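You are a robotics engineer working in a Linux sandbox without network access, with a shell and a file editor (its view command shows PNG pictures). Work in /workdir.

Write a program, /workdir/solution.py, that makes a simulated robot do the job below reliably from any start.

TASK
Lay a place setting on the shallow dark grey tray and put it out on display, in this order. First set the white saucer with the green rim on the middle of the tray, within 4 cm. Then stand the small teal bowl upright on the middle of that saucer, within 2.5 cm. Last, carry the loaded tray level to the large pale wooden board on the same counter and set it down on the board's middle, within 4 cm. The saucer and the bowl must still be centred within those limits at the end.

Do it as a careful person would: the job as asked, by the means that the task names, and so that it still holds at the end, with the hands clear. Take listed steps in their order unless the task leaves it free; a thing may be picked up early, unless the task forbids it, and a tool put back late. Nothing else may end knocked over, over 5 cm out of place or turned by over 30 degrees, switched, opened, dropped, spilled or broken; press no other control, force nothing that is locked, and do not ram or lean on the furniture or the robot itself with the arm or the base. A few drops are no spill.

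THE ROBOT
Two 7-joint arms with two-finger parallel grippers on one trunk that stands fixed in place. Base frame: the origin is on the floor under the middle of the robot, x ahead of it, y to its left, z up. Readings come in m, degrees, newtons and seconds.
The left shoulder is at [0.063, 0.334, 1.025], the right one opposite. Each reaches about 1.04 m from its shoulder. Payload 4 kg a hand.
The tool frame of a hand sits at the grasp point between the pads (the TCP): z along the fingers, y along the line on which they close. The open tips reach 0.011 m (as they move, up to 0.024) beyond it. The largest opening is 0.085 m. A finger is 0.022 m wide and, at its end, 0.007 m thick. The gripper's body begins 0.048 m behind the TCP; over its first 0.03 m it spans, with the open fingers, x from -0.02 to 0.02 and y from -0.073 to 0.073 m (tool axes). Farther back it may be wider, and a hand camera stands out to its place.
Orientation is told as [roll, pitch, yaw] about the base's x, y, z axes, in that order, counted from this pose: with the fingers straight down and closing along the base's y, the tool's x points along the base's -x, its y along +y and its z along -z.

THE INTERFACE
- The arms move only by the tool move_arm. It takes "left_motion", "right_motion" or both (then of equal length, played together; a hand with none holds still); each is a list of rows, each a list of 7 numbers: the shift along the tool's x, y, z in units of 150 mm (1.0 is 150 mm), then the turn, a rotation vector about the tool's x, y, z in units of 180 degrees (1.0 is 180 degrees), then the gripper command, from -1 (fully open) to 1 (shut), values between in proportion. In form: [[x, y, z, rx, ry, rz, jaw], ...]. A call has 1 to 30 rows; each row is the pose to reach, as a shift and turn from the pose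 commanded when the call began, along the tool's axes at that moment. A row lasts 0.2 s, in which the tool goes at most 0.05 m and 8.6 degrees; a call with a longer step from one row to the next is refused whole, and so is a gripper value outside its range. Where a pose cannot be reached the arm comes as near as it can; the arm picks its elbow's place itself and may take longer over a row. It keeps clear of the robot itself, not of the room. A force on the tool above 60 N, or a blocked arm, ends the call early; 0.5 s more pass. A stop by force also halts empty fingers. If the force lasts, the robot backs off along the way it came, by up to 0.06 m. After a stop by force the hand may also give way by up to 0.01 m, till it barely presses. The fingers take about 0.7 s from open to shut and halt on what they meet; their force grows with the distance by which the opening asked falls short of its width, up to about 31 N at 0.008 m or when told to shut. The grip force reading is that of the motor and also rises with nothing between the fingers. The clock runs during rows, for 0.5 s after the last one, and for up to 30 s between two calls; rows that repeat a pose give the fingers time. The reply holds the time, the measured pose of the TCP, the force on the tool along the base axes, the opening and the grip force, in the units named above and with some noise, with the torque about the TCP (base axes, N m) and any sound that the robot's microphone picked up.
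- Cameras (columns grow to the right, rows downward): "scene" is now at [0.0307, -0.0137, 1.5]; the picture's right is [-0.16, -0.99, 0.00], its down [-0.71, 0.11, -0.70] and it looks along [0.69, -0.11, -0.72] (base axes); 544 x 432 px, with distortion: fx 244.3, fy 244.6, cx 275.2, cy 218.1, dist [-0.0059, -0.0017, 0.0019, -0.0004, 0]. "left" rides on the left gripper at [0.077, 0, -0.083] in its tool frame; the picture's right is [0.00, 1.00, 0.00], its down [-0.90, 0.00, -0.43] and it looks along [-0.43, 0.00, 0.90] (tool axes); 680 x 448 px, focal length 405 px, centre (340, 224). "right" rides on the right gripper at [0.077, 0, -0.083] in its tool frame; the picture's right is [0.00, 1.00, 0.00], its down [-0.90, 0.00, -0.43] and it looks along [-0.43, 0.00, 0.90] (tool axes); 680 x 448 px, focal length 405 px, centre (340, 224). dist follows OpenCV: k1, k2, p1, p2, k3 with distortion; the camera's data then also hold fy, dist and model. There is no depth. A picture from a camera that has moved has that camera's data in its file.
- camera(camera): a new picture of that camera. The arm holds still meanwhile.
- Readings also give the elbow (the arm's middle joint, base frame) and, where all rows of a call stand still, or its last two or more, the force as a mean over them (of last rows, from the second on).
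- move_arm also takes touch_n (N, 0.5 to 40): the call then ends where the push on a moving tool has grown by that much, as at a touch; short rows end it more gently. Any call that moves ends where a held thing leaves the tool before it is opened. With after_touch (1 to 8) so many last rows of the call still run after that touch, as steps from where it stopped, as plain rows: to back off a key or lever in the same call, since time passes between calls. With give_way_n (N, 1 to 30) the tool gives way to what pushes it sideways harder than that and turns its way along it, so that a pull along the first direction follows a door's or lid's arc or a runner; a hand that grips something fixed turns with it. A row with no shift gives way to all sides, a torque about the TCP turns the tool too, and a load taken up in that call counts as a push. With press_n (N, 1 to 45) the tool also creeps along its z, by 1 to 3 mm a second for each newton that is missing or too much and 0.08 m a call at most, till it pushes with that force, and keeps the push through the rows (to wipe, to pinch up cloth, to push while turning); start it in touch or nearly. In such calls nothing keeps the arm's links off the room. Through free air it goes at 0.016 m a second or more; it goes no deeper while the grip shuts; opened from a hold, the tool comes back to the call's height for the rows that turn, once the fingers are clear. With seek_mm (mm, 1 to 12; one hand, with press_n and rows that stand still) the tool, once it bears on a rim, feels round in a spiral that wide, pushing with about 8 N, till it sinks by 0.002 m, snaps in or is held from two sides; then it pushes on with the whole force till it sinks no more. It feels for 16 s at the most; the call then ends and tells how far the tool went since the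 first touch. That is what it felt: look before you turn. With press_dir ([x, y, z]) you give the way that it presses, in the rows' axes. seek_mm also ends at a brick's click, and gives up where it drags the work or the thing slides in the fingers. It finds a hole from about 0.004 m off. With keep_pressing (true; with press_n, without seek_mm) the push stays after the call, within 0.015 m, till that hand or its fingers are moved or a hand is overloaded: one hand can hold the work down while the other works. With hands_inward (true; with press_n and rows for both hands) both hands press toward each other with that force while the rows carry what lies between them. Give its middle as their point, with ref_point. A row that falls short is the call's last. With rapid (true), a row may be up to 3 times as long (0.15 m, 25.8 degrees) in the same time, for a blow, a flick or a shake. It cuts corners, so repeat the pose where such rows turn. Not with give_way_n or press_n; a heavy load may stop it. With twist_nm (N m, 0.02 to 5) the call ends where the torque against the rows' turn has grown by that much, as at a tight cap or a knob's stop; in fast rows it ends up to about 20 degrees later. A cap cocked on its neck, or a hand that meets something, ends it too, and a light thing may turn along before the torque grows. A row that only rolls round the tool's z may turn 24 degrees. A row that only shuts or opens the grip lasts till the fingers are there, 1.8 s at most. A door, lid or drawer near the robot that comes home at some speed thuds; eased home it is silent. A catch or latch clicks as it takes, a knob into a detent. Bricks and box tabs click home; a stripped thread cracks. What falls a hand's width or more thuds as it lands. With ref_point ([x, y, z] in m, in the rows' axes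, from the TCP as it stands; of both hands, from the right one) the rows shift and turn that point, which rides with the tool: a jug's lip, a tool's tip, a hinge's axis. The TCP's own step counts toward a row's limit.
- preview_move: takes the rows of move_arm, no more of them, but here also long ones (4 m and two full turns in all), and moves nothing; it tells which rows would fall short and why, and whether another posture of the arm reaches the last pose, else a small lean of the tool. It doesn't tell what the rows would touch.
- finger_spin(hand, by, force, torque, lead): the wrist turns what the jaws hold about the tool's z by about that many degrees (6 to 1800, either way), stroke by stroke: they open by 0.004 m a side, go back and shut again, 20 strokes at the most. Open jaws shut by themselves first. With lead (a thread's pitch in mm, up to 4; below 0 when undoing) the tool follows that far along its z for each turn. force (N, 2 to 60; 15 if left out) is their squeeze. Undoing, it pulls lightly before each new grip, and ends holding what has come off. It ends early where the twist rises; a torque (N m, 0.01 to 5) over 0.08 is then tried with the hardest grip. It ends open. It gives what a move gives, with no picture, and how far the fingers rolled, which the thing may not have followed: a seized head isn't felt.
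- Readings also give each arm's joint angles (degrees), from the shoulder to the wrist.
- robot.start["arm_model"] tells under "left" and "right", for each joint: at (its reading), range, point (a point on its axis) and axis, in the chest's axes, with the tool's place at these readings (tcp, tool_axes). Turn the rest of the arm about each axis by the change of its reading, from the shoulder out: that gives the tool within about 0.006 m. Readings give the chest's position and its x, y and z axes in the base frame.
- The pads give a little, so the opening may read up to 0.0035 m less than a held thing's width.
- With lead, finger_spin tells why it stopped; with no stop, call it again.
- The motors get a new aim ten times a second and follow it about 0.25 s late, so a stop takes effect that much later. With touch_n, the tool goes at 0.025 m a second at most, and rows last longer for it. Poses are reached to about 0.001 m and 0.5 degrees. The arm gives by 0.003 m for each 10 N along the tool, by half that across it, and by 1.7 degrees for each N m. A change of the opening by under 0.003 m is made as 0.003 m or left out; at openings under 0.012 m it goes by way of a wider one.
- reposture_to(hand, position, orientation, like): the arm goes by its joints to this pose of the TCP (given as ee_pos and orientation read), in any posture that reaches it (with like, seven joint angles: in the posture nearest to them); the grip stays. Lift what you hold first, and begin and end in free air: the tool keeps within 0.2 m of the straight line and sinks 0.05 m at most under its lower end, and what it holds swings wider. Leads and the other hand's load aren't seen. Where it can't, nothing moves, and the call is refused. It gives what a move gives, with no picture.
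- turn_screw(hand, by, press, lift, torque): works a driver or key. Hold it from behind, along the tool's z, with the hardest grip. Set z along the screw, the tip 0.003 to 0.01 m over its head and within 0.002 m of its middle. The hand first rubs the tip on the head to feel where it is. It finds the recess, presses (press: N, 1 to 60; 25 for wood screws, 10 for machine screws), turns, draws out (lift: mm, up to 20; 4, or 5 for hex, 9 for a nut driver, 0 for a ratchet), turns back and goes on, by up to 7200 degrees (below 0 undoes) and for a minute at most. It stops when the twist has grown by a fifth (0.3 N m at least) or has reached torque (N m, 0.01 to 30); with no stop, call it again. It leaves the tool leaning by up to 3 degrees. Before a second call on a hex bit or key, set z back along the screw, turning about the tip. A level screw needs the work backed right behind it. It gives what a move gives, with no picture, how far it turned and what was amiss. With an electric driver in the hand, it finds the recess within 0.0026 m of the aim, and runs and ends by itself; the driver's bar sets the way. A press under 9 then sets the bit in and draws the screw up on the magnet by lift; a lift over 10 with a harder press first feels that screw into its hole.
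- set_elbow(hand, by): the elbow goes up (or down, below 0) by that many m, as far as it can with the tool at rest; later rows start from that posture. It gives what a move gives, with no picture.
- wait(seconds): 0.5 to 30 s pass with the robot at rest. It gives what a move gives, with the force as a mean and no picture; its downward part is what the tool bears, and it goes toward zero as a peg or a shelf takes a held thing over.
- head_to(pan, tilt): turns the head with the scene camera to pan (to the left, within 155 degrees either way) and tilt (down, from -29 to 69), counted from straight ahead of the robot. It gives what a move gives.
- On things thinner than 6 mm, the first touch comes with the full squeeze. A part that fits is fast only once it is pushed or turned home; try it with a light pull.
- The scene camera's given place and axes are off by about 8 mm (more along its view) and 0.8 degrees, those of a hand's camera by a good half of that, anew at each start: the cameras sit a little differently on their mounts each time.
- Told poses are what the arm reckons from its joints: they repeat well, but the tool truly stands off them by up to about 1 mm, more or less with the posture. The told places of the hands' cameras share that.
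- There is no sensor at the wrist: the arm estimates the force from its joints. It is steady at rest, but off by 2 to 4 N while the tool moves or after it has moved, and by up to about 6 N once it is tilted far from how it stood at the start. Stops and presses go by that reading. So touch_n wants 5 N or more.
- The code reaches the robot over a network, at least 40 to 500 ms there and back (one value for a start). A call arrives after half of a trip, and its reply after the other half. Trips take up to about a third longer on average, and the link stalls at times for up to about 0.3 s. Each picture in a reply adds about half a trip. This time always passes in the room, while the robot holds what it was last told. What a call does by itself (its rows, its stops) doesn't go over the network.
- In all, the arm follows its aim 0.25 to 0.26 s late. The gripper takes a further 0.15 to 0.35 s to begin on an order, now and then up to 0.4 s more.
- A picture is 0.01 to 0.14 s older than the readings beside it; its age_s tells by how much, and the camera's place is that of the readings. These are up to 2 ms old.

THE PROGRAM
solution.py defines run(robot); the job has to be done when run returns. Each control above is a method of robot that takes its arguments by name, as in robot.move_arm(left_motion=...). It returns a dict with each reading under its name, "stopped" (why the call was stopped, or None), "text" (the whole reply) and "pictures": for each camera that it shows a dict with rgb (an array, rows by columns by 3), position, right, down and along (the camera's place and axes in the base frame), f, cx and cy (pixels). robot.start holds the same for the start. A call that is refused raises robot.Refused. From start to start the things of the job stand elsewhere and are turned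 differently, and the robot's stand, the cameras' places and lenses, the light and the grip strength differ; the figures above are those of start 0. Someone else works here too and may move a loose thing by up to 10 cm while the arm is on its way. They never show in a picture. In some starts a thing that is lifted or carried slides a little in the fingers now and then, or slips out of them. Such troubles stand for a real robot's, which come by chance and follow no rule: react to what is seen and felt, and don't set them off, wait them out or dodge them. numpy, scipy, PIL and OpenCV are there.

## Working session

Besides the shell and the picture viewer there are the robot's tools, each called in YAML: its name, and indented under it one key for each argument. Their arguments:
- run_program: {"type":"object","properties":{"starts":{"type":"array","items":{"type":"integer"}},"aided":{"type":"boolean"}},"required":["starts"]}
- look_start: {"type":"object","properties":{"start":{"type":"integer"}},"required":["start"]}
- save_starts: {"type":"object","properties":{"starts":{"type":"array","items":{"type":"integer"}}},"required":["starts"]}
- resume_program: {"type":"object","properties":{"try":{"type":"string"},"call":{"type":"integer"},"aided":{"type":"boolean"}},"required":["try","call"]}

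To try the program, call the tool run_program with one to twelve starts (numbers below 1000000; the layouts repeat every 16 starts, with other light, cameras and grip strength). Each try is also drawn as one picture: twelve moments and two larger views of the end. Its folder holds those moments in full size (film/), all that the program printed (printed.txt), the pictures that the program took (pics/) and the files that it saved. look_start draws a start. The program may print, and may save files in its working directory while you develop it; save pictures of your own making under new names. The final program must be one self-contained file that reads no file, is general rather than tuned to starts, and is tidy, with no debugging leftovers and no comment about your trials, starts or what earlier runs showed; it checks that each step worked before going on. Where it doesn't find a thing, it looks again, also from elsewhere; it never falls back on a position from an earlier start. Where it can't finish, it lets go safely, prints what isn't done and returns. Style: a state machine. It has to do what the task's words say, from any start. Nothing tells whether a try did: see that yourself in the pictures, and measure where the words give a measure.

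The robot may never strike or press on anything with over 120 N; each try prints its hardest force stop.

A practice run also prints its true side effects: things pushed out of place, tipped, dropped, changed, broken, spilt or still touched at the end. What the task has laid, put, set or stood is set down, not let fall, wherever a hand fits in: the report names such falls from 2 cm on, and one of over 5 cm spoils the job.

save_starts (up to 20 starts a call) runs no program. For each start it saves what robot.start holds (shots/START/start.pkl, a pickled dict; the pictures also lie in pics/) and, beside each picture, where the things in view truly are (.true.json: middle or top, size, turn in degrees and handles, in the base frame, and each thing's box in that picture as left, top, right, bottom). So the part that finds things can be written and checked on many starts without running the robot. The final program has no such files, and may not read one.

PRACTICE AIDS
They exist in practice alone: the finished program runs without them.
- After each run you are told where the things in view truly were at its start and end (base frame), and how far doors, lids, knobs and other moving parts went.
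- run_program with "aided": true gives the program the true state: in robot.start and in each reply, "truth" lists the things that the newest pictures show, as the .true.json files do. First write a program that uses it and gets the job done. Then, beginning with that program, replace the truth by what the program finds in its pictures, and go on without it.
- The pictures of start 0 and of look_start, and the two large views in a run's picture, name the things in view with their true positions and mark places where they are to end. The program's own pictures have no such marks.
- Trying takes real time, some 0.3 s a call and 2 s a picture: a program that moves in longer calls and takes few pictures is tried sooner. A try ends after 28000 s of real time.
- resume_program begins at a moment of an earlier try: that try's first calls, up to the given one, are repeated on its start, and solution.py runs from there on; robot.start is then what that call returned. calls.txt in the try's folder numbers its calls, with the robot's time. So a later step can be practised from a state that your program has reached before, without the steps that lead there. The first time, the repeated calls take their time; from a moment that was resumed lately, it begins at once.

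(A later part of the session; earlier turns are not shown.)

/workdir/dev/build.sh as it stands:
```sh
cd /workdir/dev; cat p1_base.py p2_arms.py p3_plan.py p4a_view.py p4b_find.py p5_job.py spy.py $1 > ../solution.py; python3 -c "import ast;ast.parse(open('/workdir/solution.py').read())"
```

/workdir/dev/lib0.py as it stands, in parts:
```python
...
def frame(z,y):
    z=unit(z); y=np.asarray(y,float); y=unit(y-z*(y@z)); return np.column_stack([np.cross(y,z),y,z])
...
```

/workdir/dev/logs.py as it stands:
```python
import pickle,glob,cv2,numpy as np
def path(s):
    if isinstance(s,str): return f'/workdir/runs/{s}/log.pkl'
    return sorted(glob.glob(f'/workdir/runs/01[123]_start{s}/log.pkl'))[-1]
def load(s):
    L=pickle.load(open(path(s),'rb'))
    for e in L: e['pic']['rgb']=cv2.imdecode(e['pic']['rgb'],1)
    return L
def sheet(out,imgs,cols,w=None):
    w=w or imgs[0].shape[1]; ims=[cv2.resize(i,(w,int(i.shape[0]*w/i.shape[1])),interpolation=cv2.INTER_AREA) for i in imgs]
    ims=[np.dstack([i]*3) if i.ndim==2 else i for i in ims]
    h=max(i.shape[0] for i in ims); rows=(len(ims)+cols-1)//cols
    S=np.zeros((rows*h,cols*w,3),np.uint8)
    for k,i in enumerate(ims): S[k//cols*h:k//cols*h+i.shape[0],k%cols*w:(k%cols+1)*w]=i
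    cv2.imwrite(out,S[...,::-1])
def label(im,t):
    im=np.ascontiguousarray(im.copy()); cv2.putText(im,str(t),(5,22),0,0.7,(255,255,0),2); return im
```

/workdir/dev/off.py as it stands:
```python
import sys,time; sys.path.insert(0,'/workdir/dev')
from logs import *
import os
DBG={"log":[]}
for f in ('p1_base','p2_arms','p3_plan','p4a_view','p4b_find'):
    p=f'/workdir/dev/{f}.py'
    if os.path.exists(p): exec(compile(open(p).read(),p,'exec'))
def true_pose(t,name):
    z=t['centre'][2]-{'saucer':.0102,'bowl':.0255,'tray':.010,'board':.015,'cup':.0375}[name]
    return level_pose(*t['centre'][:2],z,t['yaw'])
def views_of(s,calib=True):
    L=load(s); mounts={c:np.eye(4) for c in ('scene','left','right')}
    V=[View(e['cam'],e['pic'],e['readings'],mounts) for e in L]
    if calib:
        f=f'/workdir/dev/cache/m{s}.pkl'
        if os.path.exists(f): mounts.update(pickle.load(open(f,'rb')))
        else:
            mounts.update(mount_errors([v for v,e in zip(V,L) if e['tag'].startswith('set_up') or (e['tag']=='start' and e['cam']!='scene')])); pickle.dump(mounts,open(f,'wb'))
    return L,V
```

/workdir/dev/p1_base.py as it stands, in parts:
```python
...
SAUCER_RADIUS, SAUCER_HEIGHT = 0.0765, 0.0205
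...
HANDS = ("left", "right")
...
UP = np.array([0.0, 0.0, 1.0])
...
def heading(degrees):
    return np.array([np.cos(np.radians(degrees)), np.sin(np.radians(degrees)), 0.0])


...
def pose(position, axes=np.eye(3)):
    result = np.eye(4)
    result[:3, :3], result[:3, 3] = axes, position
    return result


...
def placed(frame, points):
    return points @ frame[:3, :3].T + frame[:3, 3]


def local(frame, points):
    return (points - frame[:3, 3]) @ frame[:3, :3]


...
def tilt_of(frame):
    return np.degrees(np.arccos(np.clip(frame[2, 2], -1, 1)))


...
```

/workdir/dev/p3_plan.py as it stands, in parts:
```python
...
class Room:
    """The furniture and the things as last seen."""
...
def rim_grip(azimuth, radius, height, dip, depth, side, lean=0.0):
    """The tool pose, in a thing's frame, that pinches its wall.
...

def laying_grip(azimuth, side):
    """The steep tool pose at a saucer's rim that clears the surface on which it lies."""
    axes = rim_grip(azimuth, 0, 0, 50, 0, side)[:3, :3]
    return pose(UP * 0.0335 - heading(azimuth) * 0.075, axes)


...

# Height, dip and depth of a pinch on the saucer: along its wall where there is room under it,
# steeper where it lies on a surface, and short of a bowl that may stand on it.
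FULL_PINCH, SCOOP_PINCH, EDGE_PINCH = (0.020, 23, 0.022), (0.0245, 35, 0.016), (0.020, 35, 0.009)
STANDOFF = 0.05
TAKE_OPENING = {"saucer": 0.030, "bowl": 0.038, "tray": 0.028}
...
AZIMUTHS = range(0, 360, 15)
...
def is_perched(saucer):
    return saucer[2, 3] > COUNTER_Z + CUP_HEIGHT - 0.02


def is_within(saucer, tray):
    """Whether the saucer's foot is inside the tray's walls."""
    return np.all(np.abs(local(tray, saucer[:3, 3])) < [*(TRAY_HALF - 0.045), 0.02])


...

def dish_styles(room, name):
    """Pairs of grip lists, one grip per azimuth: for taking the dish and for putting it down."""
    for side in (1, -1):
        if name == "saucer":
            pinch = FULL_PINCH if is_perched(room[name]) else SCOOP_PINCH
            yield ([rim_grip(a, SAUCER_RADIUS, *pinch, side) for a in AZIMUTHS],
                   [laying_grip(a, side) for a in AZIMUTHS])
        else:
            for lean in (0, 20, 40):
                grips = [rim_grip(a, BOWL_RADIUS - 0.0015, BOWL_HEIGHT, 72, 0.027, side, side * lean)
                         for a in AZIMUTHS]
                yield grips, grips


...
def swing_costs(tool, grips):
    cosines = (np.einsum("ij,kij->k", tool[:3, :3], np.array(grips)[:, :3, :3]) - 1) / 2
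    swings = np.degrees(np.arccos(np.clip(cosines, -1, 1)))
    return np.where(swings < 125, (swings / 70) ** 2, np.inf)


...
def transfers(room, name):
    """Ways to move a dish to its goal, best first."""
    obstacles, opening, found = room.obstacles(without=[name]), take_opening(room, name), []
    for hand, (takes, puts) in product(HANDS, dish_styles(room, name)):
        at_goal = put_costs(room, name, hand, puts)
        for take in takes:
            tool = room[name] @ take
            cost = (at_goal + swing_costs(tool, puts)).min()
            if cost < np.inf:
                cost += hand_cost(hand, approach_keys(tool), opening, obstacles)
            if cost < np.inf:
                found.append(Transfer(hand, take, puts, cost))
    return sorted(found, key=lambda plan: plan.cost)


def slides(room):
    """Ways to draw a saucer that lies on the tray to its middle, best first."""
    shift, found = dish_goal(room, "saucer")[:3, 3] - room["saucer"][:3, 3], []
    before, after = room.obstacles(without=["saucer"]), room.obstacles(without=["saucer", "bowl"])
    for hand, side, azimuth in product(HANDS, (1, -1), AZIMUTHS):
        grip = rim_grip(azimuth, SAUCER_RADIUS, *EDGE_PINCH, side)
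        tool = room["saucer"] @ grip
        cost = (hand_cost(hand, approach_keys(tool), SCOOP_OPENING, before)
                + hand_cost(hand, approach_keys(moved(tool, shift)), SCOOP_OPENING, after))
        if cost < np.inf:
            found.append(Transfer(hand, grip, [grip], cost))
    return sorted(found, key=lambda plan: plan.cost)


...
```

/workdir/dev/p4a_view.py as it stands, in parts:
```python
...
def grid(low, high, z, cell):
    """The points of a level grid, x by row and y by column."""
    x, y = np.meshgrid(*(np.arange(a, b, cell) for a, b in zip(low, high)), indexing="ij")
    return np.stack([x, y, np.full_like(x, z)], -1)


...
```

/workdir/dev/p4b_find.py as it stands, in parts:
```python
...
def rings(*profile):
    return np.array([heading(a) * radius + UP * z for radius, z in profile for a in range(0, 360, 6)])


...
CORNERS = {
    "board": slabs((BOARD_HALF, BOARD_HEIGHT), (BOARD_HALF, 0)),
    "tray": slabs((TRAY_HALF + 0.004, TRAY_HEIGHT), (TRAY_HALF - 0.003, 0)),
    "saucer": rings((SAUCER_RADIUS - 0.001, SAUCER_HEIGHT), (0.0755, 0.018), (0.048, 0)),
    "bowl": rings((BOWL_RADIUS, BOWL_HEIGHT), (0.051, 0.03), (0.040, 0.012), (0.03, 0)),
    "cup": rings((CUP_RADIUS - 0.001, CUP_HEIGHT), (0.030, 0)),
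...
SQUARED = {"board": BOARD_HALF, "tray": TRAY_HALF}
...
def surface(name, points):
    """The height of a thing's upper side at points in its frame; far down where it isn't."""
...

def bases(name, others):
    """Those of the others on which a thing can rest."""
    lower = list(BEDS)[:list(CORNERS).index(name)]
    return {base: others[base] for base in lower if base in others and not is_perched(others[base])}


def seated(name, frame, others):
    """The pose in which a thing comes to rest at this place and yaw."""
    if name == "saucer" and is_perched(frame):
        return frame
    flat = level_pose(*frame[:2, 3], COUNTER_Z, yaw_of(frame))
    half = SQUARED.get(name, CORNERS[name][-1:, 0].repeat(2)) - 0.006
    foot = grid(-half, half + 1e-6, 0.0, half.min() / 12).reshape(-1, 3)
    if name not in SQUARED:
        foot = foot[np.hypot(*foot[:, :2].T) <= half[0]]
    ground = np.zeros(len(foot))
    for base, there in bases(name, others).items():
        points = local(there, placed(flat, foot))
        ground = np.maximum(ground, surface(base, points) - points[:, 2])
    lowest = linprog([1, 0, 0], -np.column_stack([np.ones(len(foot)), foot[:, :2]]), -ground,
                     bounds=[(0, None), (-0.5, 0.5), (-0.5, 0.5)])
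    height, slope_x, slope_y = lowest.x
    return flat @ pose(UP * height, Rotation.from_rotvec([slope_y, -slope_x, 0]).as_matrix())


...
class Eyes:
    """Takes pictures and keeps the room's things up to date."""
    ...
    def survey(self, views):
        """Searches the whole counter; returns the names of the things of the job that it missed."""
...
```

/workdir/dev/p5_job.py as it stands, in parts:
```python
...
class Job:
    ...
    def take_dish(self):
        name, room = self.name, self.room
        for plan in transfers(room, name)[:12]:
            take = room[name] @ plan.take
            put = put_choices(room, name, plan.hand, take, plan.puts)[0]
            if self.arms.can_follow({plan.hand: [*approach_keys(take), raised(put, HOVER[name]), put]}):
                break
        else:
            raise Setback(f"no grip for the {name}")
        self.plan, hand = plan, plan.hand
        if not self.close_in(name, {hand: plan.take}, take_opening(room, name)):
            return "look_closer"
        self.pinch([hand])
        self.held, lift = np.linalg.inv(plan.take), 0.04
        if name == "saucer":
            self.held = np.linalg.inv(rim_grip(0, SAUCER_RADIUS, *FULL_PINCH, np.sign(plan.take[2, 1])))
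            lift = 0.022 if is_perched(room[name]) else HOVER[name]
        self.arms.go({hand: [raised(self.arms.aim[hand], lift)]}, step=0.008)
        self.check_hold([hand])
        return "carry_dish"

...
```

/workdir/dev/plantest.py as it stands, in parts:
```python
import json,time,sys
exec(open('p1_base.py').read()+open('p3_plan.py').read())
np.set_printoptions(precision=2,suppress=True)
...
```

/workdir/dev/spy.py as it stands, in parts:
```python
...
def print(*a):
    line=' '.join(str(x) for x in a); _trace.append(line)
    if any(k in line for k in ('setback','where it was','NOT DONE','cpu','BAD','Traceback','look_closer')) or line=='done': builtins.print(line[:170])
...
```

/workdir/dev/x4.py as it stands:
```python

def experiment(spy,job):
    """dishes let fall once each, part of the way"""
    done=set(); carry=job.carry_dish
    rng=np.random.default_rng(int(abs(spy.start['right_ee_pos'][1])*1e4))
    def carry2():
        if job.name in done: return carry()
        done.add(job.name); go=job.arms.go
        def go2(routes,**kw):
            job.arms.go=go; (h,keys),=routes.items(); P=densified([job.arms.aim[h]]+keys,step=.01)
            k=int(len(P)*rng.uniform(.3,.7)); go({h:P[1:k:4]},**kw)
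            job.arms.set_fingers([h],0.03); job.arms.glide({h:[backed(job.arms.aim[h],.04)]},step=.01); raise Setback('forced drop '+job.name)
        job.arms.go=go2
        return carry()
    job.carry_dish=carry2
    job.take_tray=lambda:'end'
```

run_program:
  starts: [34,35,36,37,38]
  aided: true

```text
start 34: the program ran to its end; ended at 384 s after 199 calls; force stops 0; side effects: saucer was dropped, not set down; saucer was let fall 5 cm into its place; picture: runs/019_start34/film.png
truly, at the start (base frame, m): saucer middle [0.47, 0.3, 0.999], turned -90.0 degrees; cookie sheet middle [0.613, 0.023, 0.924], turned -87.0 degrees; dip bowl middle [0.582, 0.243, 0.94], turned 82.0 degrees; spare shelf board middle [0.555, -0.346, 0.929], turned 105.0 degrees; scoop cup middle [0.47, 0.3, 0.952], turned -90.0 degrees
truly, at the end (base frame, m): saucer middle [0.546, 0.057, 0.928], turned -46.0 degrees; cookie sheet middle [0.613, 0.023, 0.924], turned -87.0 degrees; dip bowl middle [0.583, 0.243, 0.94], turned 80.0 degrees; spare shelf board middle [0.555, -0.346, 0.929], turned 105.0 degrees; scoop cup middle [0.47, 0.3, 0.952], turned -90.0 degrees; slow cooker lid middle [0.665, 0.815, 1.152], turned -90.0 degrees
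truly, parts that move: cutlery stack top drawer slides from 0 (shut) to 410 (open) mm: 0 at the start, 0 to 0 on the way, 0 at the end; end cabinet drawer slides from 0 (shut) to 410 (open) mm: 0 at the start, 0 to 0 on the way, 0 at the end; slow cooker off button slides from 0 (shut) to 2 (open) mm: -0 at the start, -0 to -0 on the way, -0 at the end; erase button slides from 0 (shut) to 2 (open) mm: -0 at the start, -0 to -0 on the way, -0 at the end; play button slides from 0 (shut) to 2 (open) mm: -0 at the start, -0 to -0 on the way, -0 at the end
  setback: forced drop saucer
  92.7 s  look_closer
  setback: stopped in row 10 (right hand): the held thing left the tool; the commanded pose is now the measured one
 153.1 s  look_closer
  setback: no grip for the saucer
 178.4 s  look_closer
  setback: no grip for the saucer
 216.3 s  look_closer
  setback: no grip for the saucer
 246.5 s  look_closer
  setback: no grip for the saucer
 283.5 s  look_closer
  setback: no grip for the saucer
 316.3 s  look_closer
  setback: no grip for the saucer
 351.0 s  look_closer
NOT DONE: the saucer is not confirmed on the middle of the tray
NOT DONE: the bowl is not confirmed on the middle of the saucer
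NOT DONE: the tray is not confirmed on the middle of the board
cpu 139.9

start 35: the program ran to its end; ended at 288 s after 144 calls; force stops 0; side effects: none; picture: runs/019_start35/film.png
truly, at the start (base frame, m): saucer middle [0.47, 0.3, 0.999], turned -90.0 degrees; cookie sheet middle [0.604, 0.036, 0.924], turned -70.0 degrees; dip bowl middle [0.736, 0.426, 0.94], turned 32.0 degrees; spare shelf board middle [0.575, -0.343, 0.929], turned -93.0 degrees; scoop cup middle [0.47, 0.3, 0.952], turned -90.0 degrees
truly, at the end (base frame, m): saucer middle [0.611, 0.035, 0.928], turned -122.0 degrees; cookie sheet middle [0.605, 0.034, 0.924], turned -70.0 degrees; dip bowl middle [0.61, 0.034, 0.952], turned 32.0 degrees; spare shelf board middle [0.575, -0.343, 0.929], turned -93.0 degrees; scoop cup middle [0.454, 0.305, 0.952], turned -105.0 degrees; slow cooker lid middle [0.665, 0.815, 1.152], turned -90.0 degrees
truly, parts that move: cutlery stack top drawer slides from 0 (shut) to 410 (open) mm: 0 at the start, 0 to 0 on the way, 0 at the end; end cabinet drawer slides from 0 (shut) to 410 (open) mm: 0 at the start, 0 to 0 on the way, 0 at the end; slow cooker off button slides from 0 (shut) to 2 (open) mm: -0 at the start, -0 to -0 on the way, -0 at the end
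  setback: forced drop saucer
  95.8 s  look_closer
  setback: forced drop bowl
 209.1 s  look_closer
NOT DONE: the tray is not confirmed on the middle of the board
cpu 61.3

start 36: the program ran to its end; ended at 682 s after 318 calls; force stops 0; side effects: saucer was let fall 5 cm into its place; picture: runs/019_start36/film.png
truly, at the start (base frame, m): saucer middle [0.42, 0.3, 0.999], turned -90.0 degrees; cookie sheet middle [0.559, -0.033, 0.924], turned 83.0 degrees; dip bowl middle [0.682, 0.451, 0.94], turned -177.0 degrees; spare shelf board middle [0.573, -0.407, 0.929], turned 86.0 degrees; scoop cup middle [0.42, 0.3, 0.952], turned -90.0 degrees
truly, at the end (base frame, m): saucer middle [0.504, 0.108, 0.938], turned -92.0 degrees; cookie sheet middle [0.559, -0.033, 0.924], turned 83.0 degrees; dip bowl middle [0.682, 0.451, 0.94], turned -177.0 degrees; spare shelf board middle [0.573, -0.407, 0.929], turned 86.0 degrees; scoop cup middle [0.42, 0.3, 0.952], turned -90.0 degrees; slow cooker middle [0.61, 0.815, 1.003], turned -87.0 degrees; end cabinet drawer middle [0.516, -0.256, 0.757], slid to 0.0 (shut 0.0, open 0.41)
truly, parts that move: cutlery stack top drawer slides from 0 (shut) to 410 (open) mm: 0 at the start, 0 to 0 on the way, 0 at the end; end cabinet drawer slides from 0 (shut) to 410 (open) mm: 0 at the start, 0 to 0 on the way, 0 at the end; erase button slides from 0 (shut) to 2 (open) mm: -0 at the start, -0 to -0 on the way, -0 at the end; play button slides from 0 (shut) to 2 (open) mm: -0 at the start, -0 to -0 on the way, -0 at the end; slow cooker off button slides from 0 (shut) to 2 (open) mm: -0 at the start, -0 to -0 on the way, -0 at the end
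  setback: forced drop saucer
 109.2 s  look_closer
     eyes 30 saucer(0.5) 9.4mm BAD
  the saucer is not where it was
 166.8 s  look_closer
     eyes 43 saucer(0.49) 9.4mm BAD
  setback: the saucer is not in the fingers
 234.3 s  look_closer
  the saucer is not where it was
 291.6 s  look_closer
  setback: the saucer is not in the fingers
 360.9 s  look_closer
     eyes 82 saucer(0.46) 9.1mm BAD
  setback: the saucer is not in the fingers
 425.0 s  look_closer
  the saucer is not where it was
 479.0 s  look_closer
  setback: the saucer is not in the fingers
 545.5 s  look_closer
  setback: the saucer is not in the fingers
 611.6 s  look_closer
  setback: stopped in row 7 (right hand): the held thing left the tool; the commanded pose is now the measured one
NOT DONE: the saucer is not confirmed on the middle of the tray
NOT DONE: the bowl is not confirmed on the middle of the saucer
NOT DONE: the tray is not confirmed on the middle of the board
cpu 159.0

start 37: the program ran to its end; ended at 303 s after 175 calls; force stops 0; side effects: none; picture: runs/019_start37/film.png
truly, at the start (base frame, m): saucer middle [0.42, 0.35, 0.999], turned -90.0 degrees; cookie sheet middle [0.682, 0.038, 0.924], turned 11.0 degrees; dip bowl middle [0.639, 0.375, 0.94], turned 100.0 degrees; spare shelf board middle [0.455, -0.416, 0.929], turned -172.0 degrees; scoop cup middle [0.42, 0.35, 0.952], turned -90.0 degrees; end cabinet drawer middle [0.516, -0.206, 0.757], slid to 0.0 (shut 0.0, open 0.41)
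truly, at the end (base frame, m): saucer middle [0.685, 0.035, 0.928], turned -113.0 degrees; cookie sheet middle [0.683, 0.037, 0.924], turned 11.0 degrees; dip bowl middle [0.69, 0.036, 0.952], turned 101.0 degrees; spare shelf board middle [0.455, -0.416, 0.929], turned -172.0 degrees; scoop cup middle [0.42, 0.35, 0.952], turned -90.0 degrees
truly, parts that move: end cabinet drawer slides from 0 (shut) to 410 (open) mm: 0 at the start, 0 to 0 on the way, 0 at the end; cutlery stack top drawer slides from 0 (shut) to 410 (open) mm: 0 at the start, 0 to 0 on the way, 0 at the end; erase button slides from 0 (shut) to 2 (open) mm: -0 at the start, -0 to -0 on the way, -0 at the end; play button slides from 0 (shut) to 2 (open) mm: -0 at the start, -0 to -0 on the way, -0 at the end; slow cooker off button slides from 0 (shut) to 2 (open) mm: -0 at the start, -0 to -0 on the way, -0 at the end; cutlery stack middle drawer slides from 0 (shut) to 410 (open) mm: 0 at the start, 0 to 0 on the way, 0 at the end
  setback: forced drop saucer
  88.1 s  look_closer
  setback: forced drop bowl
 193.7 s  look_closer
  the bowl is not where it was
 234.0 s  look_closer
NOT DONE: the tray is not confirmed on the middle of the board
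cpu 71.6

start 38: the program ran to its end; ended at 264 s after 145 calls; force stops 0; side effects: none; picture: runs/019_start38/film.png
truly, at the start (base frame, m): saucer middle [0.47, 0.35, 0.999], turned -90.0 degrees; cookie sheet middle [0.49, 0.087, 0.924], turned 90.0 degrees; dip bowl middle [0.735, 0.449, 0.94], turned -7.0 degrees; spare shelf board middle [0.597, -0.292, 0.929], turned -102.0 degrees; scoop cup middle [0.47, 0.35, 0.952], turned -90.0 degrees
truly, at the end (base frame, m): saucer middle [0.491, 0.093, 0.928], turned -97.0 degrees; cookie sheet middle [0.49, 0.087, 0.924], turned 90.0 degrees; dip bowl middle [0.489, 0.094, 0.952], turned -11.0 degrees; spare shelf board middle [0.597, -0.292, 0.929], turned -102.0 degrees; scoop cup middle [0.47, 0.35, 0.952], turned -90.0 degrees
truly, parts that move: end cabinet drawer slides from 0 (shut) to 410 (open) mm: 0 at the start, 0 to 0 on the way, 0 at the end; cutlery stack top drawer slides from 0 (shut) to 410 (open) mm: 0 at the start, 0 to 0 on the way, 0 at the end; erase button slides from 0 (shut) to 2 (open) mm: -0 at the start, -0 to -0 on the way, -0 at the end; play button slides from 0 (shut) to 2 (open) mm: -0 at the start, -0 to -0 on the way, -0 at the end; slow cooker off button slides from 0 (shut) to 2 (open) mm: -0 at the start, -0 to -0 on the way, -0 at the end
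  setback: forced drop saucer
  91.0 s  look_closer
  setback: forced drop bowl
 193.0 s  look_closer
NOT DONE: the tray is not confirmed on the middle of the board
cpu 57.1
```

```bash
cd /workdir; for s in 34 35 36 37 38; do echo == $s; sed -E 's/ q\[[^]]*\]//g' runs/019_start$s/trace.txt | awk '/forced drop saucer/{p=1} /bowl on the saucer: [0-9]|forced drop bowl/{p=0} p' | grep -E "saucer\[|setback|saucer on|take_dish|slide|lay_" | cut -c1-200 | head -22; done
```

```text
== 34
  setback: forced drop saucer
     # 40 r [0.5301, 0.0054, 1.0769] Fz0.2 g0.03    saucer[0.491, 0.15, 0.939]y-48t18
  saucer on the tray: no
 115.8 s  take_dish
     # 70 r [0.469, 0.0852, 0.9811] Fz0.8 g0.0061    saucer[0.49, 0.155, 0.94]y-45t20
     # 71 r [0.4692, 0.0848, 1.0564] Fz-1.0 g0.0044    saucer[0.489, 0.143, 0.983]y-37t43
     # 73 r [0.5586, -0.0115, 1.0328] Fz-1.1 g0.0 10 (right hand): the held thing left the tool   saucer[0.546, 0.057, 0.928]y-46t0
  setback: stopped in row 10 (right hand): the held thing left the tool; the commanded pose is now the measured one
  saucer on the tray: 75 mm off
 178.4 s  slide_saucer
  setback: no grip for the saucer
  saucer on the tray: 75 mm off
 216.3 s  slide_saucer
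  setback: no grip for the saucer
  saucer on the tray: 75 mm off
 246.5 s  slide_saucer
  setback: no grip for the saucer
  saucer on the tray: 75 mm off
 283.5 s  slide_saucer
  setback: no grip for the saucer
  saucer on the tray: 75 mm off
 316.3 s  slide_saucer
== 35
  setback: forced drop saucer
  saucer on the tray: no
 117.8 s  take_dish
     # 70 r [0.4401, 0.1709, 1.0184] Fz-4.7 g0.0055    saucer[0.512, 0.212, 0.981]y-107t15
     # 72 r [0.5293, 0.0144, 1.0266] Fz-2.4 g0.0059    saucer[0.597, 0.033, 0.969]y-118t31
 156.3 s  lay_saucer
     # 76 r [0.5299, 0.0138, 0.98] Fz0.5 g0.0068    saucer[0.608, 0.034, 0.94]y-121t15
     # 77 r [0.5304, 0.0134, 0.9796] Fz-1.6 g0.0185    saucer[0.607, 0.034, 0.937]y-122t12
     # 78 r [0.5303, 0.0138, 0.9513] Fz-1.0 g0.0185    saucer[0.611, 0.035, 0.928]y-122t0
  saucer on the tray: 5 mm off
 178.8 s  take_dish
== 36
  setback: forced drop saucer
     # 40 r [0.4923, -0.0674, 1.0829] Fz-2.9 g0.0301    saucer[0.508, 0.106, 0.939]y-98t19
  saucer on the tray: no
 137.3 s  take_dish
  saucer on the tray: no
 196.5 s  take_dish
  setback: the saucer is not in the fingers
  saucer on the tray: no
 263.2 s  take_dish
  saucer on the tray: no
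 322.0 s  take_dish
  setback: the saucer is not in the fingers
  saucer on the tray: no
 386.9 s  take_dish
  setback: the saucer is not in the fingers
  saucer on the tray: no
 453.8 s  take_dish
  saucer on the tray: no
 508.9 s  take_dish
     # 250 r [0.4832, 0.0342, 0.9934] Fz-2.4 g0.0    saucer[0.508, 0.109, 0.938]y-98t18
  setback: the saucer is not in the fingers
  saucer on the tray: no
== 37
  setback: forced drop saucer
  saucer on the tray: no
 110.1 s  take_dish
     # 71 r [0.4852, 0.1537, 0.9498] Fz7.4 g0.0048    saucer[0.509, 0.231, 0.928]y-81t5
     # 72 r [0.4869, 0.1487, 1.0164] Fz-2.4 g0.0041    saucer[0.511, 0.224, 0.987]y-81t11
     # 74 r [0.6272, -0.0172, 1.0246] Fz-0.4 g0.0041    saucer[0.678, 0.029, 0.975]y-109t27
 147.7 s  lay_saucer
     # 77 r [0.6285, -0.0151, 1.0249] Fz-0.3 g0.0041    saucer[0.679, 0.031, 0.976]y-109t27
     # 78 r [0.6278, -0.0161, 0.9816] Fz6.0 g0.0048    saucer[0.682, 0.033, 0.942]y-111t18
     # 79 r [0.6287, -0.0157, 0.9822] Fz1.1 g0.018    saucer[0.682, 0.033, 0.939]y-111t15
     # 80 r [0.6281, -0.0155, 0.9497] Fz1.1 g0.018    saucer[0.685, 0.035, 0.928]y-113t0
  saucer on the tray: 3 mm off
 167.6 s  take_dish
== 38
  setback: forced drop saucer
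  saucer on the tray: no
 112.5 s  take_dish
     # 70 r [0.4783, 0.1582, 0.9782] Fz1.6 g0.0065    saucer[0.478, 0.237, 0.937]y-96t16
     # 71 r [0.4791, 0.1582, 1.0534] Fz-3.6 g0.0052    saucer[0.479, 0.228, 0.995]y-97t31
     # 73 r [0.4914, 0.0116, 1.0276] Fz-0.8 g0.0052    saucer[0.492, 0.083, 0.971]y-97t31
 145.0 s  lay_saucer
     # 76 r [0.4904, 0.0109, 1.0271] Fz0.2 g0.0052    saucer[0.49, 0.082, 0.97]y-97t31
     # 77 r [0.4901, 0.0105, 0.9814] Fz3.0 g0.006    saucer[0.491, 0.091, 0.941]y-97t16
     # 78 r [0.49, 0.0106, 0.9803] Fz0.3 g0.0179    saucer[0.491, 0.09, 0.938]y-97t12
     # 79 r [0.4899, 0.0109, 0.9524] Fz0.0 g0.0179    saucer[0.491, 0.093, 0.928]y-97t0
  saucer on the tray: 6 mm off
 164.2 s  take_dish
```

```bash
cd /workdir/dev; python3 - <<'E'
from logs import *
ims=[]
for s,ks in (('019_start34',(-3,-5,-6)),('019_start36',(28,29,31))):
    L=load(s)
    ims+=[label(L[k]['pic']['rgb'],f"{s} {k} {L[k]['cam']}") for k in ks]
sheet('/tmp/a.png',ims,3,600)
E
```

```text
(no output)
```

View /tmp/a.png

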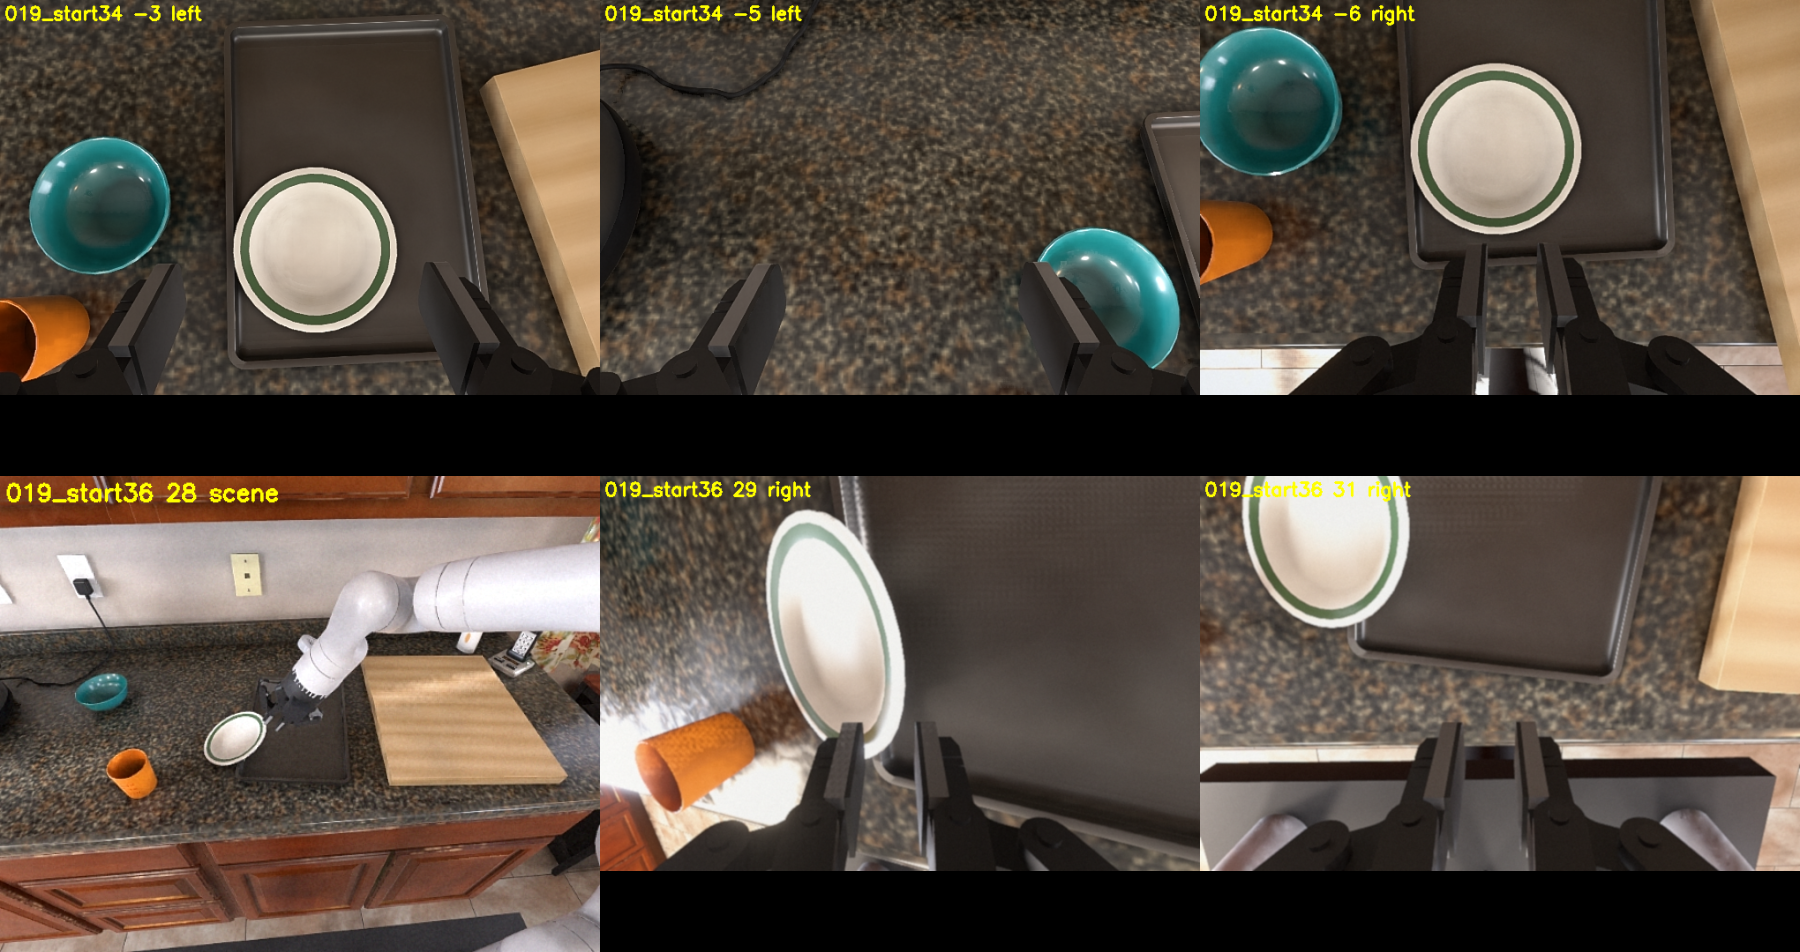

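```bash
cd /workdir/dev; python3 - <<'E'
def sub(f,a,b):
    s=open(f).read(); assert s.count(a)==1,(f,a,s.count(a)); open(f,'w').write(s.replace(a,b))
sub('p4b_find.py','''    half = SQUARED.get(name, CORNERS[name][-1:, 0].repeat(2)) - 0.006
    foot = grid(-half, half + 1e-6, 0.0, half.min() / 12).reshape(-1, 3)
    if name not in SQUARED:
        foot = foot[np.hypot(*foot[:, :2].T) <= half[0]]
    ground = np.zeros(len(foot))
    for base, there in bases(name, others).items():
        points = local(there, placed(flat, foot))
        ground = np.maximum(ground, surface(base, points) - points[:, 2])
    lowest = linprog([1, 0, 0], -np.column_stack([np.ones(len(foot)), foot[:, :2]]), -ground,
                     bounds=[(0, None), (-0.5, 0.5), (-0.5, 0.5)])
''','''    under = underside(name)
    needed = -under[:, 2]
    for base, there in bases(name, others).items():
        points = local(there, placed(flat, under))
        needed = np.maximum(needed, surface(base, points) - points[:, 2])
    lowest = linprog([1, 0, 0], -np.column_stack([np.ones(len(under)), under[:, :2]]), -needed,
                     bounds=[(0, None), (-0.5, 0.5), (-0.5, 0.5)])
''')
sub('p4b_find.py','''def bases(name, others):''','''def underside(name):
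    """Points on which a thing can rest, in its frame."""
    half = SQUARED.get(name, CORNERS[name][-1:, 0].repeat(2)) - 0.006
    foot = grid(-half, half + 1e-6, 0.0, half.min() / 12).reshape(-1, 3)
    if name not in SQUARED:
        foot = foot[np.hypot(*foot[:, :2].T) <= half[0]]
    if name == "saucer":
        return np.vstack([foot, rings(*zip(np.linspace(0.046, 0.073, 7), np.linspace(0.001, 0.018, 7)))])
    return foot


def bases(name, others):''')
sub('p3_plan.py','''    """Pairs of grip lists, one grip per azimuth: for taking the dish and for putting it down."""''',
'''    """A cost and two lists of grips, one per azimuth: for taking the dish and for putting it down."""''')
sub('p3_plan.py','''            pinch = FULL_PINCH if is_perched(room[name]) else SCOOP_PINCH
            yield ([rim_grip(a, SAUCER_RADIUS, *pinch, side) for a in AZIMUTHS],
                   [laying_grip(a, side) for a in AZIMUTHS])
''','''            puts = [saucer_grip(a, LAYING_PINCH, side) for a in AZIMUTHS]
            for cost, pinch in ((0, FULL_PINCH), (20, SCOOP_PINCH)):
                yield cost, [saucer_grip(a, pinch, side) for a in AZIMUTHS], puts
''')
sub('p3_plan.py','yield grips, grips','yield 0, grips, grips')
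sub('p3_plan.py','def dish_styles(room, name):','def dish_styles(name):')
sub('p3_plan.py','for hand, (takes, puts) in product(HANDS, dish_styles(room, name)):','for hand, (style_cost, takes, puts) in product(HANDS, dish_styles(name)):')
sub('p3_plan.py','cost = (at_goal + swing_costs(tool, puts)).min()','cost = style_cost + (at_goal + swing_costs(tool, puts)).min()')
sub('p3_plan.py','''def laying_grip(azimuth, side):
    """The steep tool pose at a saucer's rim that clears the surface on which it lies."""
    axes = rim_grip(azimuth, 0, 0, 50, 0, side)[:3, :3]
    return pose(UP * 0.0335 - heading(azimuth) * 0.075, axes)
''','''# Height, dip and depth of the pinches on the saucer.
FULL_PINCH = (0.020, 23, 0.022)  # along its wall, where there is room under it
SCOOP_PINCH = (0.0245, 35, 0.016)  # where it lies on a surface
EDGE_PINCH = (0.020, 35, 0.009)  # short of a bowl that stands on it
LAYING_PINCH = (0.0353, 50, 0.0271)  # steep enough to clear the tray's wall


def saucer_grip(azimuth, pinch, side):
    return rim_grip(azimuth, SAUCER_RADIUS, *pinch, side)
''')
sub('p3_plan.py','''# Height, dip and depth of a pinch on the saucer: along its wall where there is room under it,
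# steeper where it lies on a surface, and short of a bowl that may stand on it.
FULL_PINCH, SCOOP_PINCH, EDGE_PINCH = (0.020, 23, 0.022), (0.0245, 35, 0.016), (0.020, 35, 0.009)
''','')
sub('p3_plan.py','''    for hand, side, azimuth in product(HANDS, (1, -1), AZIMUTHS):
        grip = rim_grip(azimuth, SAUCER_RADIUS, *EDGE_PINCH, side)
''','''    for hand, side, azimuth, pinch in product(HANDS, (1, -1), AZIMUTHS, (EDGE_PINCH, LAYING_PINCH)):
        grip = saucer_grip(azimuth, pinch, side)
''')
sub('p5_job.py','rim_grip(0, SAUCER_RADIUS, *FULL_PINCH, np.sign(plan.take[2, 1]))','saucer_grip(0, FULL_PINCH, np.sign(plan.take[2, 1]))')
E
export OMP_NUM_THREADS=1 OPENBLAS_NUM_THREADS=1; cat > e9.py <<'E'
from off import *
np.set_printoptions(precision=4,suppress=True,linewidth=200)
print(saucer_grip(0,LAYING_PINCH,1)[:3,3])
for s,a,b in (('019_start36',18,27),('019_start34',18,27),('019_start38',18,27),('019_start35',18,27),('019_start34',-9,None)):
    L,V=views_of(s); idx=[k for k,e in enumerate(L) if e['tag'].startswith('look_closer')]
    idx=idx[:9] if b else idx[-9:]
    r=Room(); T=L[idx[-1]]['truth']; r.front=L[0]['truth']['saucer']['centre'][0]-.108
    eyes=Eyes(None,None,r); print(s,eyes.survey([V[k] for k in idx]))
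    f=r['saucer']; print('  ',placed(f,UP*.0102),round(tilt_of(f)),T['saucer']['centre'],T['saucer']['tilt'])
    P=slides(r) if is_within(f,r['tray']) else transfers(r,'saucer')
    for p in P[:3]: print('     ',p.hand,round(p.cost,1),'dip',round(np.degrees(np.arcsin(-p.take[2,2]))),(f@p.take)[:3,3])
E
python3 e9.py
```

```text
[-0.075   0.      0.0335]
019_start36 []
   [0.5084 0.1065 0.9386] 20 [0.508, 0.106, 0.939] 18
      right 2.3 dip 23 [0.4867 0.0391 0.9755]
      right 2.3 dip 23 [0.5071 0.0358 0.9758]
      left 2.7 dip 23 [0.4518 0.0595 0.9697]
019_start34 []
   [0.491  0.1513 0.9379] 19 [0.491, 0.151, 0.938] 18
      right 2.3 dip 23 [0.4913 0.0801 0.9739]
      right 2.6 dip 23 [0.4708 0.0825 0.9731]
      right 3.5 dip 23 [0.5118 0.0827 0.9731]
019_start38 []
   [0.477  0.2327 0.9353] 16 [0.477, 0.233, 0.936] 15
      right 2.3 dip 23 [0.477  0.1595 0.967 ]
      right 2.3 dip 23 [0.4565 0.1621 0.9663]
      right 2.3 dip 23 [0.4975 0.1621 0.9663]
019_start35 []
   [0.514  0.213  0.9242] 0 [0.514, 0.214, 0.924] 0
      right 24.4 dip 35 [0.4415 0.1711 0.9435]
      right 24.6 dip 35 [0.4331 0.1913 0.9435]
      right 24.8 dip 35 [0.4303 0.213  0.9435]
019_start34 []
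   [0.547  0.057  0.9282] 0 [0.546, 0.057, 0.928] 0
      right 4.5 dip 50 [ 0.5276 -0.0155  0.9515]
      left 4.5 dip 50 [0.482  0.0195 0.9515]
      right 4.6 dip 50 [ 0.5095 -0.008   0.9515]
```

```bash
cd /workdir/dev; cat p1_base.py p2_arms.py p3_plan.py p4a_view.py p4b_find.py p5_job.py > /tmp/final.py; awk 'length>105{print FILENAME":"FNR": "length": "$0}' p1_base.py p2_arms.py p3_plan.py p4a_view.py p4b_find.py p5_job.py; python3 - <<'E'
import ast,re,collections
src=open('/tmp/final.py').read(); t=ast.parse(src)
names=[n.name for n in ast.walk(t) if isinstance(n,(ast.FunctionDef,ast.ClassDef))]
for n in t.body:
    if isinstance(n,ast.Assign):
        names+=[x.id for tg in n.targets for x in ast.walk(tg) if isinstance(x,ast.Name)]
    if isinstance(n,(ast.Import,ast.ImportFrom)): names+=[a.asname or a.name for a in n.names]
print([n for n in names if len(re.findall(r'\b'+n+r'\b',src))<2], len(src.splitlines()))
E
sh build.sh x4.py
```

```text
p3_plan.py:338: 107:             if cost < np.inf and all((p @ grips["left"])[1, 3] > (p @ grips["right"])[1, 3] for p in keys):
p4a_view.py:113: 107:                 shift = [a + summit(likeness[a - 1:a + 2, b]), b + summit(likeness[a, b - 1:b + 2]), reach]
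p4a_view.py:114: 110:                 matches.append((first, second, points[i, j], points[i, j] + (np.array(shift) - reach) * cell))
p4a_view.py:125: 108:     spread = np.concatenate([np.repeat([0.008, 0.014], 3) * (1 if c == "scene" else 0.55) for c in CAMERAS])
p4b_find.py:19: 106:     return np.array([[*(half * signs), z] for half, z in profile for signs in product((1, -1), repeat=2)])
p4b_find.py:45: 112:     return np.interp(np.hypot(*points[:, :2].T), [0.048, SAUCER_RADIUS], [SAUCER_WELL, SAUCER_HEIGHT], right=-1)
p4b_find.py:93: 109:         return np.minimum(green, 200) / 70 * (0.5 + 0.5 * np.maximum(ramp(green - blue, 0, 15), green > 235))
p4b_find.py:105: 115:         trait = likeness(name, colours, np.minimum(speckle(colours, cell) + ramp(colours[..., 1], 120, 900), 0.03))
p4b_find.py:132: 108:         if all(offset(frame, other) > 0.03 or angle_between(frame, other) % 165 > 20 for other in distinct):
p4b_find.py:198: 108:     return pose(frame[:3, 3] + [x, y, 0], turn(UP, np.degrees(swing / LEVER)) @ frame[:3, :3]), scores[best]
p4b_find.py:226: 113:     fits = [fitted(name, views, guess, others) for z in levels for guess in sightings(name, views, z, low, high)]
p4b_find.py:266: 110:         self.room.things = {name: frame for name, (frame, quality) in fits.items() if quality > self.GOOD_FIT}
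p4b_find.py:276: 107:         frame, quality = self.find(name, views, things, before, before[:2, 3] - 0.14, before[:2, 3] + 0.14)
p5_job.py:101: 107:         return np.hypot(x, y) if abs(z - BEDS[base]) < 0.006 and flat and np.hypot(x, y) < 0.15 else np.inf
p5_job.py:122: 107:         away = {hand: parked(hand) for hand in HANDS if distance(self.arms.aim[hand], parked(hand)) > 0.02}
p5_job.py:142: 107:         stopped = self.arms.glide({hand: before[hand] + at[hand] for hand in grips}, step=0.005, touch_n=7)
p5_job.py:265: 109:         stopped = self.arms.play({hand: [p @ grip for p in way + [end]] for hand, grip in self.held.items()})
p5_job.py:273: 106:         now = blend(*(self.arms.aim[hand] @ np.linalg.inv(grip) for hand, grip in self.held.items()), 0.5)
p5_job.py:280: 106:             if not self.arms.can_follow({h: [over @ grip, down @ grip] for h, grip in self.held.items()}):
p5_job.py:321: 111:         self.arms.glide({hand: [raised(self.arms.aim[hand], -depth)] for hand in hands}, step=0.004, touch_n=6)
['tilt_of', '__getitem__'] 1350
```

run_program:
  starts: [34,36,39,40]
  aided: true

```text
start 34: the program ran to its end; ended at 686 s after 388 calls; force stops 0; side effects: none; picture: runs/020_start34/film.png
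truly, at the start (base frame, m): saucer middle [0.47, 0.3, 0.999], turned -90.0 degrees; cookie sheet middle [0.613, 0.023, 0.924], turned -87.0 degrees; dip bowl middle [0.582, 0.243, 0.94], turned 82.0 degrees; spare shelf board middle [0.555, -0.346, 0.929], turned 105.0 degrees; scoop cup middle [0.47, 0.3, 0.952], turned -90.0 degrees
truly, at the end (base frame, m): saucer middle [0.612, 0.023, 0.928], turned -55.0 degrees; cookie sheet middle [0.613, 0.023, 0.924], turned -87.0 degrees; dip bowl middle [0.621, 0.131, 0.96], turned 93.0 degrees; spare shelf board middle [0.555, -0.346, 0.929], turned 105.0 degrees; scoop cup middle [0.47, 0.3, 0.952], turned -90.0 degrees; slow cooker lid middle [0.665, 0.815, 1.152], turned -90.0 degrees
truly, parts that move: cutlery stack top drawer slides from 0 (shut) to 410 (open) mm: 0 at the start, 0 to 0 on the way, 0 at the end; end cabinet drawer slides from 0 (shut) to 410 (open) mm: 0 at the start, 0 to 0 on the way, 0 at the end; slow cooker off button slides from 0 (shut) to 2 (open) mm: -0 at the start, -0 to -0 on the way, -0 at the end; erase button slides from 0 (shut) to 2 (open) mm: -0 at the start, -0 to -0 on the way, -0 at the end; play button slides from 0 (shut) to 2 (open) mm: -0 at the start, -0 to -0 on the way, -0 at the end
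  setback: forced drop saucer
  97.1 s  look_closer
  the bowl is not where it was
 196.1 s  look_closer
  setback: forced drop bowl
 253.2 s  look_closer
  the bowl is not where it was
 301.4 s  look_closer
     eyes 74 bowl(0.54) 11.8mm BAD
  the bowl is not where it was
 343.8 s  look_closer
     eyes 83 board(0.68) 1.1mm/-0.3d; tray(0.58) 1.1mm/-0.3d; saucer(0.73) 1.1mm; bowl(0.55) 13.5mm BAD; cup(0.67) 1.2mm
  the bowl is not where it was
 387.2 s  look_closer
  the bowl is not where it was
 436.2 s  look_closer
     eyes 109 bowl(0.69) 18.5mm BAD
  the bowl is not where it was
 481.1 s  look_closer
     eyes 118 board(0.67) 1.1mm/-0.3d; tray(0.58) 1.1mm/-0.3d; saucer(0.72) 1.1mm; bowl(0.09) none BAD; cup(0.67) 0.7mm
  setback: not found: bowl
 504.3 s  look_closer
     eyes 127 board(0.69) 1.1mm/-0.3d; tray(0.59) 1.1mm/-0.3d; saucer(0.66) 0.6mm; bowl(0.09) 10.5mm BAD; cup(0.67) 0.7mm
  the bowl is not where it was
 555.1 s  look_closer
     eyes 140 bowl(0.71) 18.4mm BAD
  the bowl is not where it was
 591.9 s  look_closer
     eyes 149 board(0.67) 0.5mm/-0.5d; tray(0.57) 1.1mm/-0.3d; saucer(0.72) 1.1mm; bowl(0.1) none BAD; cup(0.7) 0.7mm
  setback: not found: bowl
 617.6 s  look_closer
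     eyes 158 board(0.7) 1.0mm/-0.3d; tray(0.59) 1.1mm/-0.3d; saucer(0.66) 0.6mm; bowl(0.08) 10.5mm BAD; cup(0.68) 1.2mm
  the bowl is not where it was
 663.6 s  look_closer
     eyes 169 board(0.7) 1.0mm/-0.3d; tray(0.57) 1.0mm/-0.1d; saucer(0.64) 1.1mm; bowl(0.82) none BAD; cup(0.67) 1.2mm
  setback: not found: bowl
NOT DONE: the bowl is not confirmed on the middle of the saucer
NOT DONE: the tray is not confirmed on the middle of the board
cpu 203.5

start 36: the program ran to its end; ended at 398 s after 173 calls; force stops 0; side effects: none; picture: runs/020_start36/film.png
truly, at the start (base frame, m): saucer middle [0.42, 0.3, 0.999], turned -90.0 degrees; cookie sheet middle [0.559, -0.033, 0.924], turned 83.0 degrees; dip bowl middle [0.682, 0.451, 0.94], turned -177.0 degrees; spare shelf board middle [0.573, -0.407, 0.929], turned 86.0 degrees; scoop cup middle [0.42, 0.3, 0.952], turned -90.0 degrees
truly, at the end (base frame, m): saucer middle [0.561, -0.034, 0.928], turned -72.0 degrees; cookie sheet middle [0.559, -0.033, 0.924], turned 83.0 degrees; dip bowl middle [0.568, -0.039, 0.952], turned 171.0 degrees; spare shelf board middle [0.573, -0.407, 0.929], turned 86.0 degrees; scoop cup middle [0.42, 0.3, 0.952], turned -90.0 degrees; slow cooker middle [0.61, 0.815, 1.003], turned -87.0 degrees
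truly, parts that move: cutlery stack top drawer slides from 0 (shut) to 410 (open) mm: 0 at the start, 0 to 0 on the way, 0 at the end; end cabinet drawer slides from 0 (shut) to 410 (open) mm: 0 at the start, 0 to 0 on the way, 0 at the end; erase button slides from 0 (shut) to 2 (open) mm: -0 at the start, -0 to -0 on the way, -0 at the end; play button slides from 0 (shut) to 2 (open) mm: -0 at the start, -0 to -0 on the way, -0 at the end; slow cooker off button slides from 0 (shut) to 2 (open) mm: -0 at the start, -0 to -0 on the way, -0 at the end
  setback: forced drop saucer
 113.8 s  look_closer
  setback: forced drop bowl
 241.3 s  look_closer
  the bowl is not where it was
 303.6 s  look_closer
NOT DONE: the tray is not confirmed on the middle of the board
cpu 85.9

start 39: the program ran to its end; ended at 310 s after 173 calls; force stops 0; side effects: none; picture: runs/020_start39/film.png
truly, at the start (base frame, m): saucer middle [0.42, 0.3, 0.999], turned -90.0 degrees; cookie sheet middle [0.517, 0.038, 0.924], turned -76.0 degrees; dip bowl middle [0.592, 0.302, 0.94], turned -17.0 degrees; spare shelf board middle [0.561, -0.334, 0.929], turned -84.0 degrees; scoop cup middle [0.42, 0.3, 0.952], turned -90.0 degrees
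truly, at the end (base frame, m): saucer middle [0.519, 0.034, 0.928], turned -112.0 degrees; cookie sheet middle [0.517, 0.038, 0.924], turned -76.0 degrees; dip bowl middle [0.519, 0.033, 0.952], turned -17.0 degrees; spare shelf board middle [0.561, -0.334, 0.929], turned -84.0 degrees; scoop cup middle [0.42, 0.3, 0.952], turned -90.0 degrees; slow cooker lid middle [0.615, 0.815, 1.152], turned -90.0 degrees; stoneware crock middle [0.615, 0.815, 1.033], turned -87.0 degrees; slow cooker middle [0.61, 0.815, 1.003], turned -87.0 degrees
truly, parts that move: cutlery stack top drawer slides from 0 (shut) to 410 (open) mm: 0 at the start, 0 to 0 on the way, 0 at the end; end cabinet drawer slides from 0 (shut) to 410 (open) mm: 0 at the start, 0 to 0 on the way, 0 at the end; erase button slides from 0 (shut) to 2 (open) mm: -0 at the start, -0 to -0 on the way, -0 at the end; play button slides from 0 (shut) to 2 (open) mm: -0 at the start, -0 to -0 on the way, -0 at the end; slow cooker off button slides from 0 (shut) to 2 (open) mm: -0 at the start, -0 to -0 on the way, -0 at the end; cutlery stack middle drawer slides from 0 (shut) to 410 (open) mm: 0 at the start, 0 to 0 on the way, 0 at the end
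  setback: forced drop saucer
  94.0 s  look_closer
  the bowl is not where it was
 181.6 s  look_closer
  setback: forced drop bowl
 236.9 s  look_closer
NOT DONE: the tray is not confirmed on the middle of the board
cpu 82.8

start 40: the program ran to its end; ended at 262 s after 144 calls; force stops 0; side effects: none; picture: runs/020_start40/film.png
truly, at the start (base frame, m): saucer middle [0.47, 0.3, 0.999], turned -90.0 degrees; cookie sheet middle [0.489, 0.039, 0.924], turned 98.0 degrees; dip bowl middle [0.706, 0.327, 0.94], turned -117.0 degrees; spare shelf board middle [0.58, -0.35, 0.929], turned -90.0 degrees; scoop cup middle [0.47, 0.3, 0.952], turned -90.0 degrees
truly, at the end (base frame, m): saucer middle [0.491, 0.037, 0.928], turned -97.0 degrees; cookie sheet middle [0.489, 0.039, 0.924], turned 98.0 degrees; dip bowl middle [0.494, 0.036, 0.952], turned -90.0 degrees; spare shelf board middle [0.58, -0.35, 0.929], turned -90.0 degrees; scoop cup middle [0.47, 0.3, 0.952], turned -90.0 degrees; slow cooker lid middle [0.665, 0.815, 1.152], turned -90.0 degrees
truly, parts that move: cutlery stack top drawer slides from 0 (shut) to 410 (open) mm: 0 at the start, 0 to 0 on the way, 0 at the end; end cabinet drawer slides from 0 (shut) to 410 (open) mm: 0 at the start, 0 to 0 on the way, 0 at the end; slow cooker off button slides from 0 (shut) to 2 (open) mm: -0 at the start, -0 to -0 on the way, -0 at the end
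  setback: forced drop saucer
  93.3 s  look_closer
  setback: forced drop bowl
 195.4 s  look_closer
NOT DONE: the tray is not confirmed on the middle of the board
cpu 62.3
```

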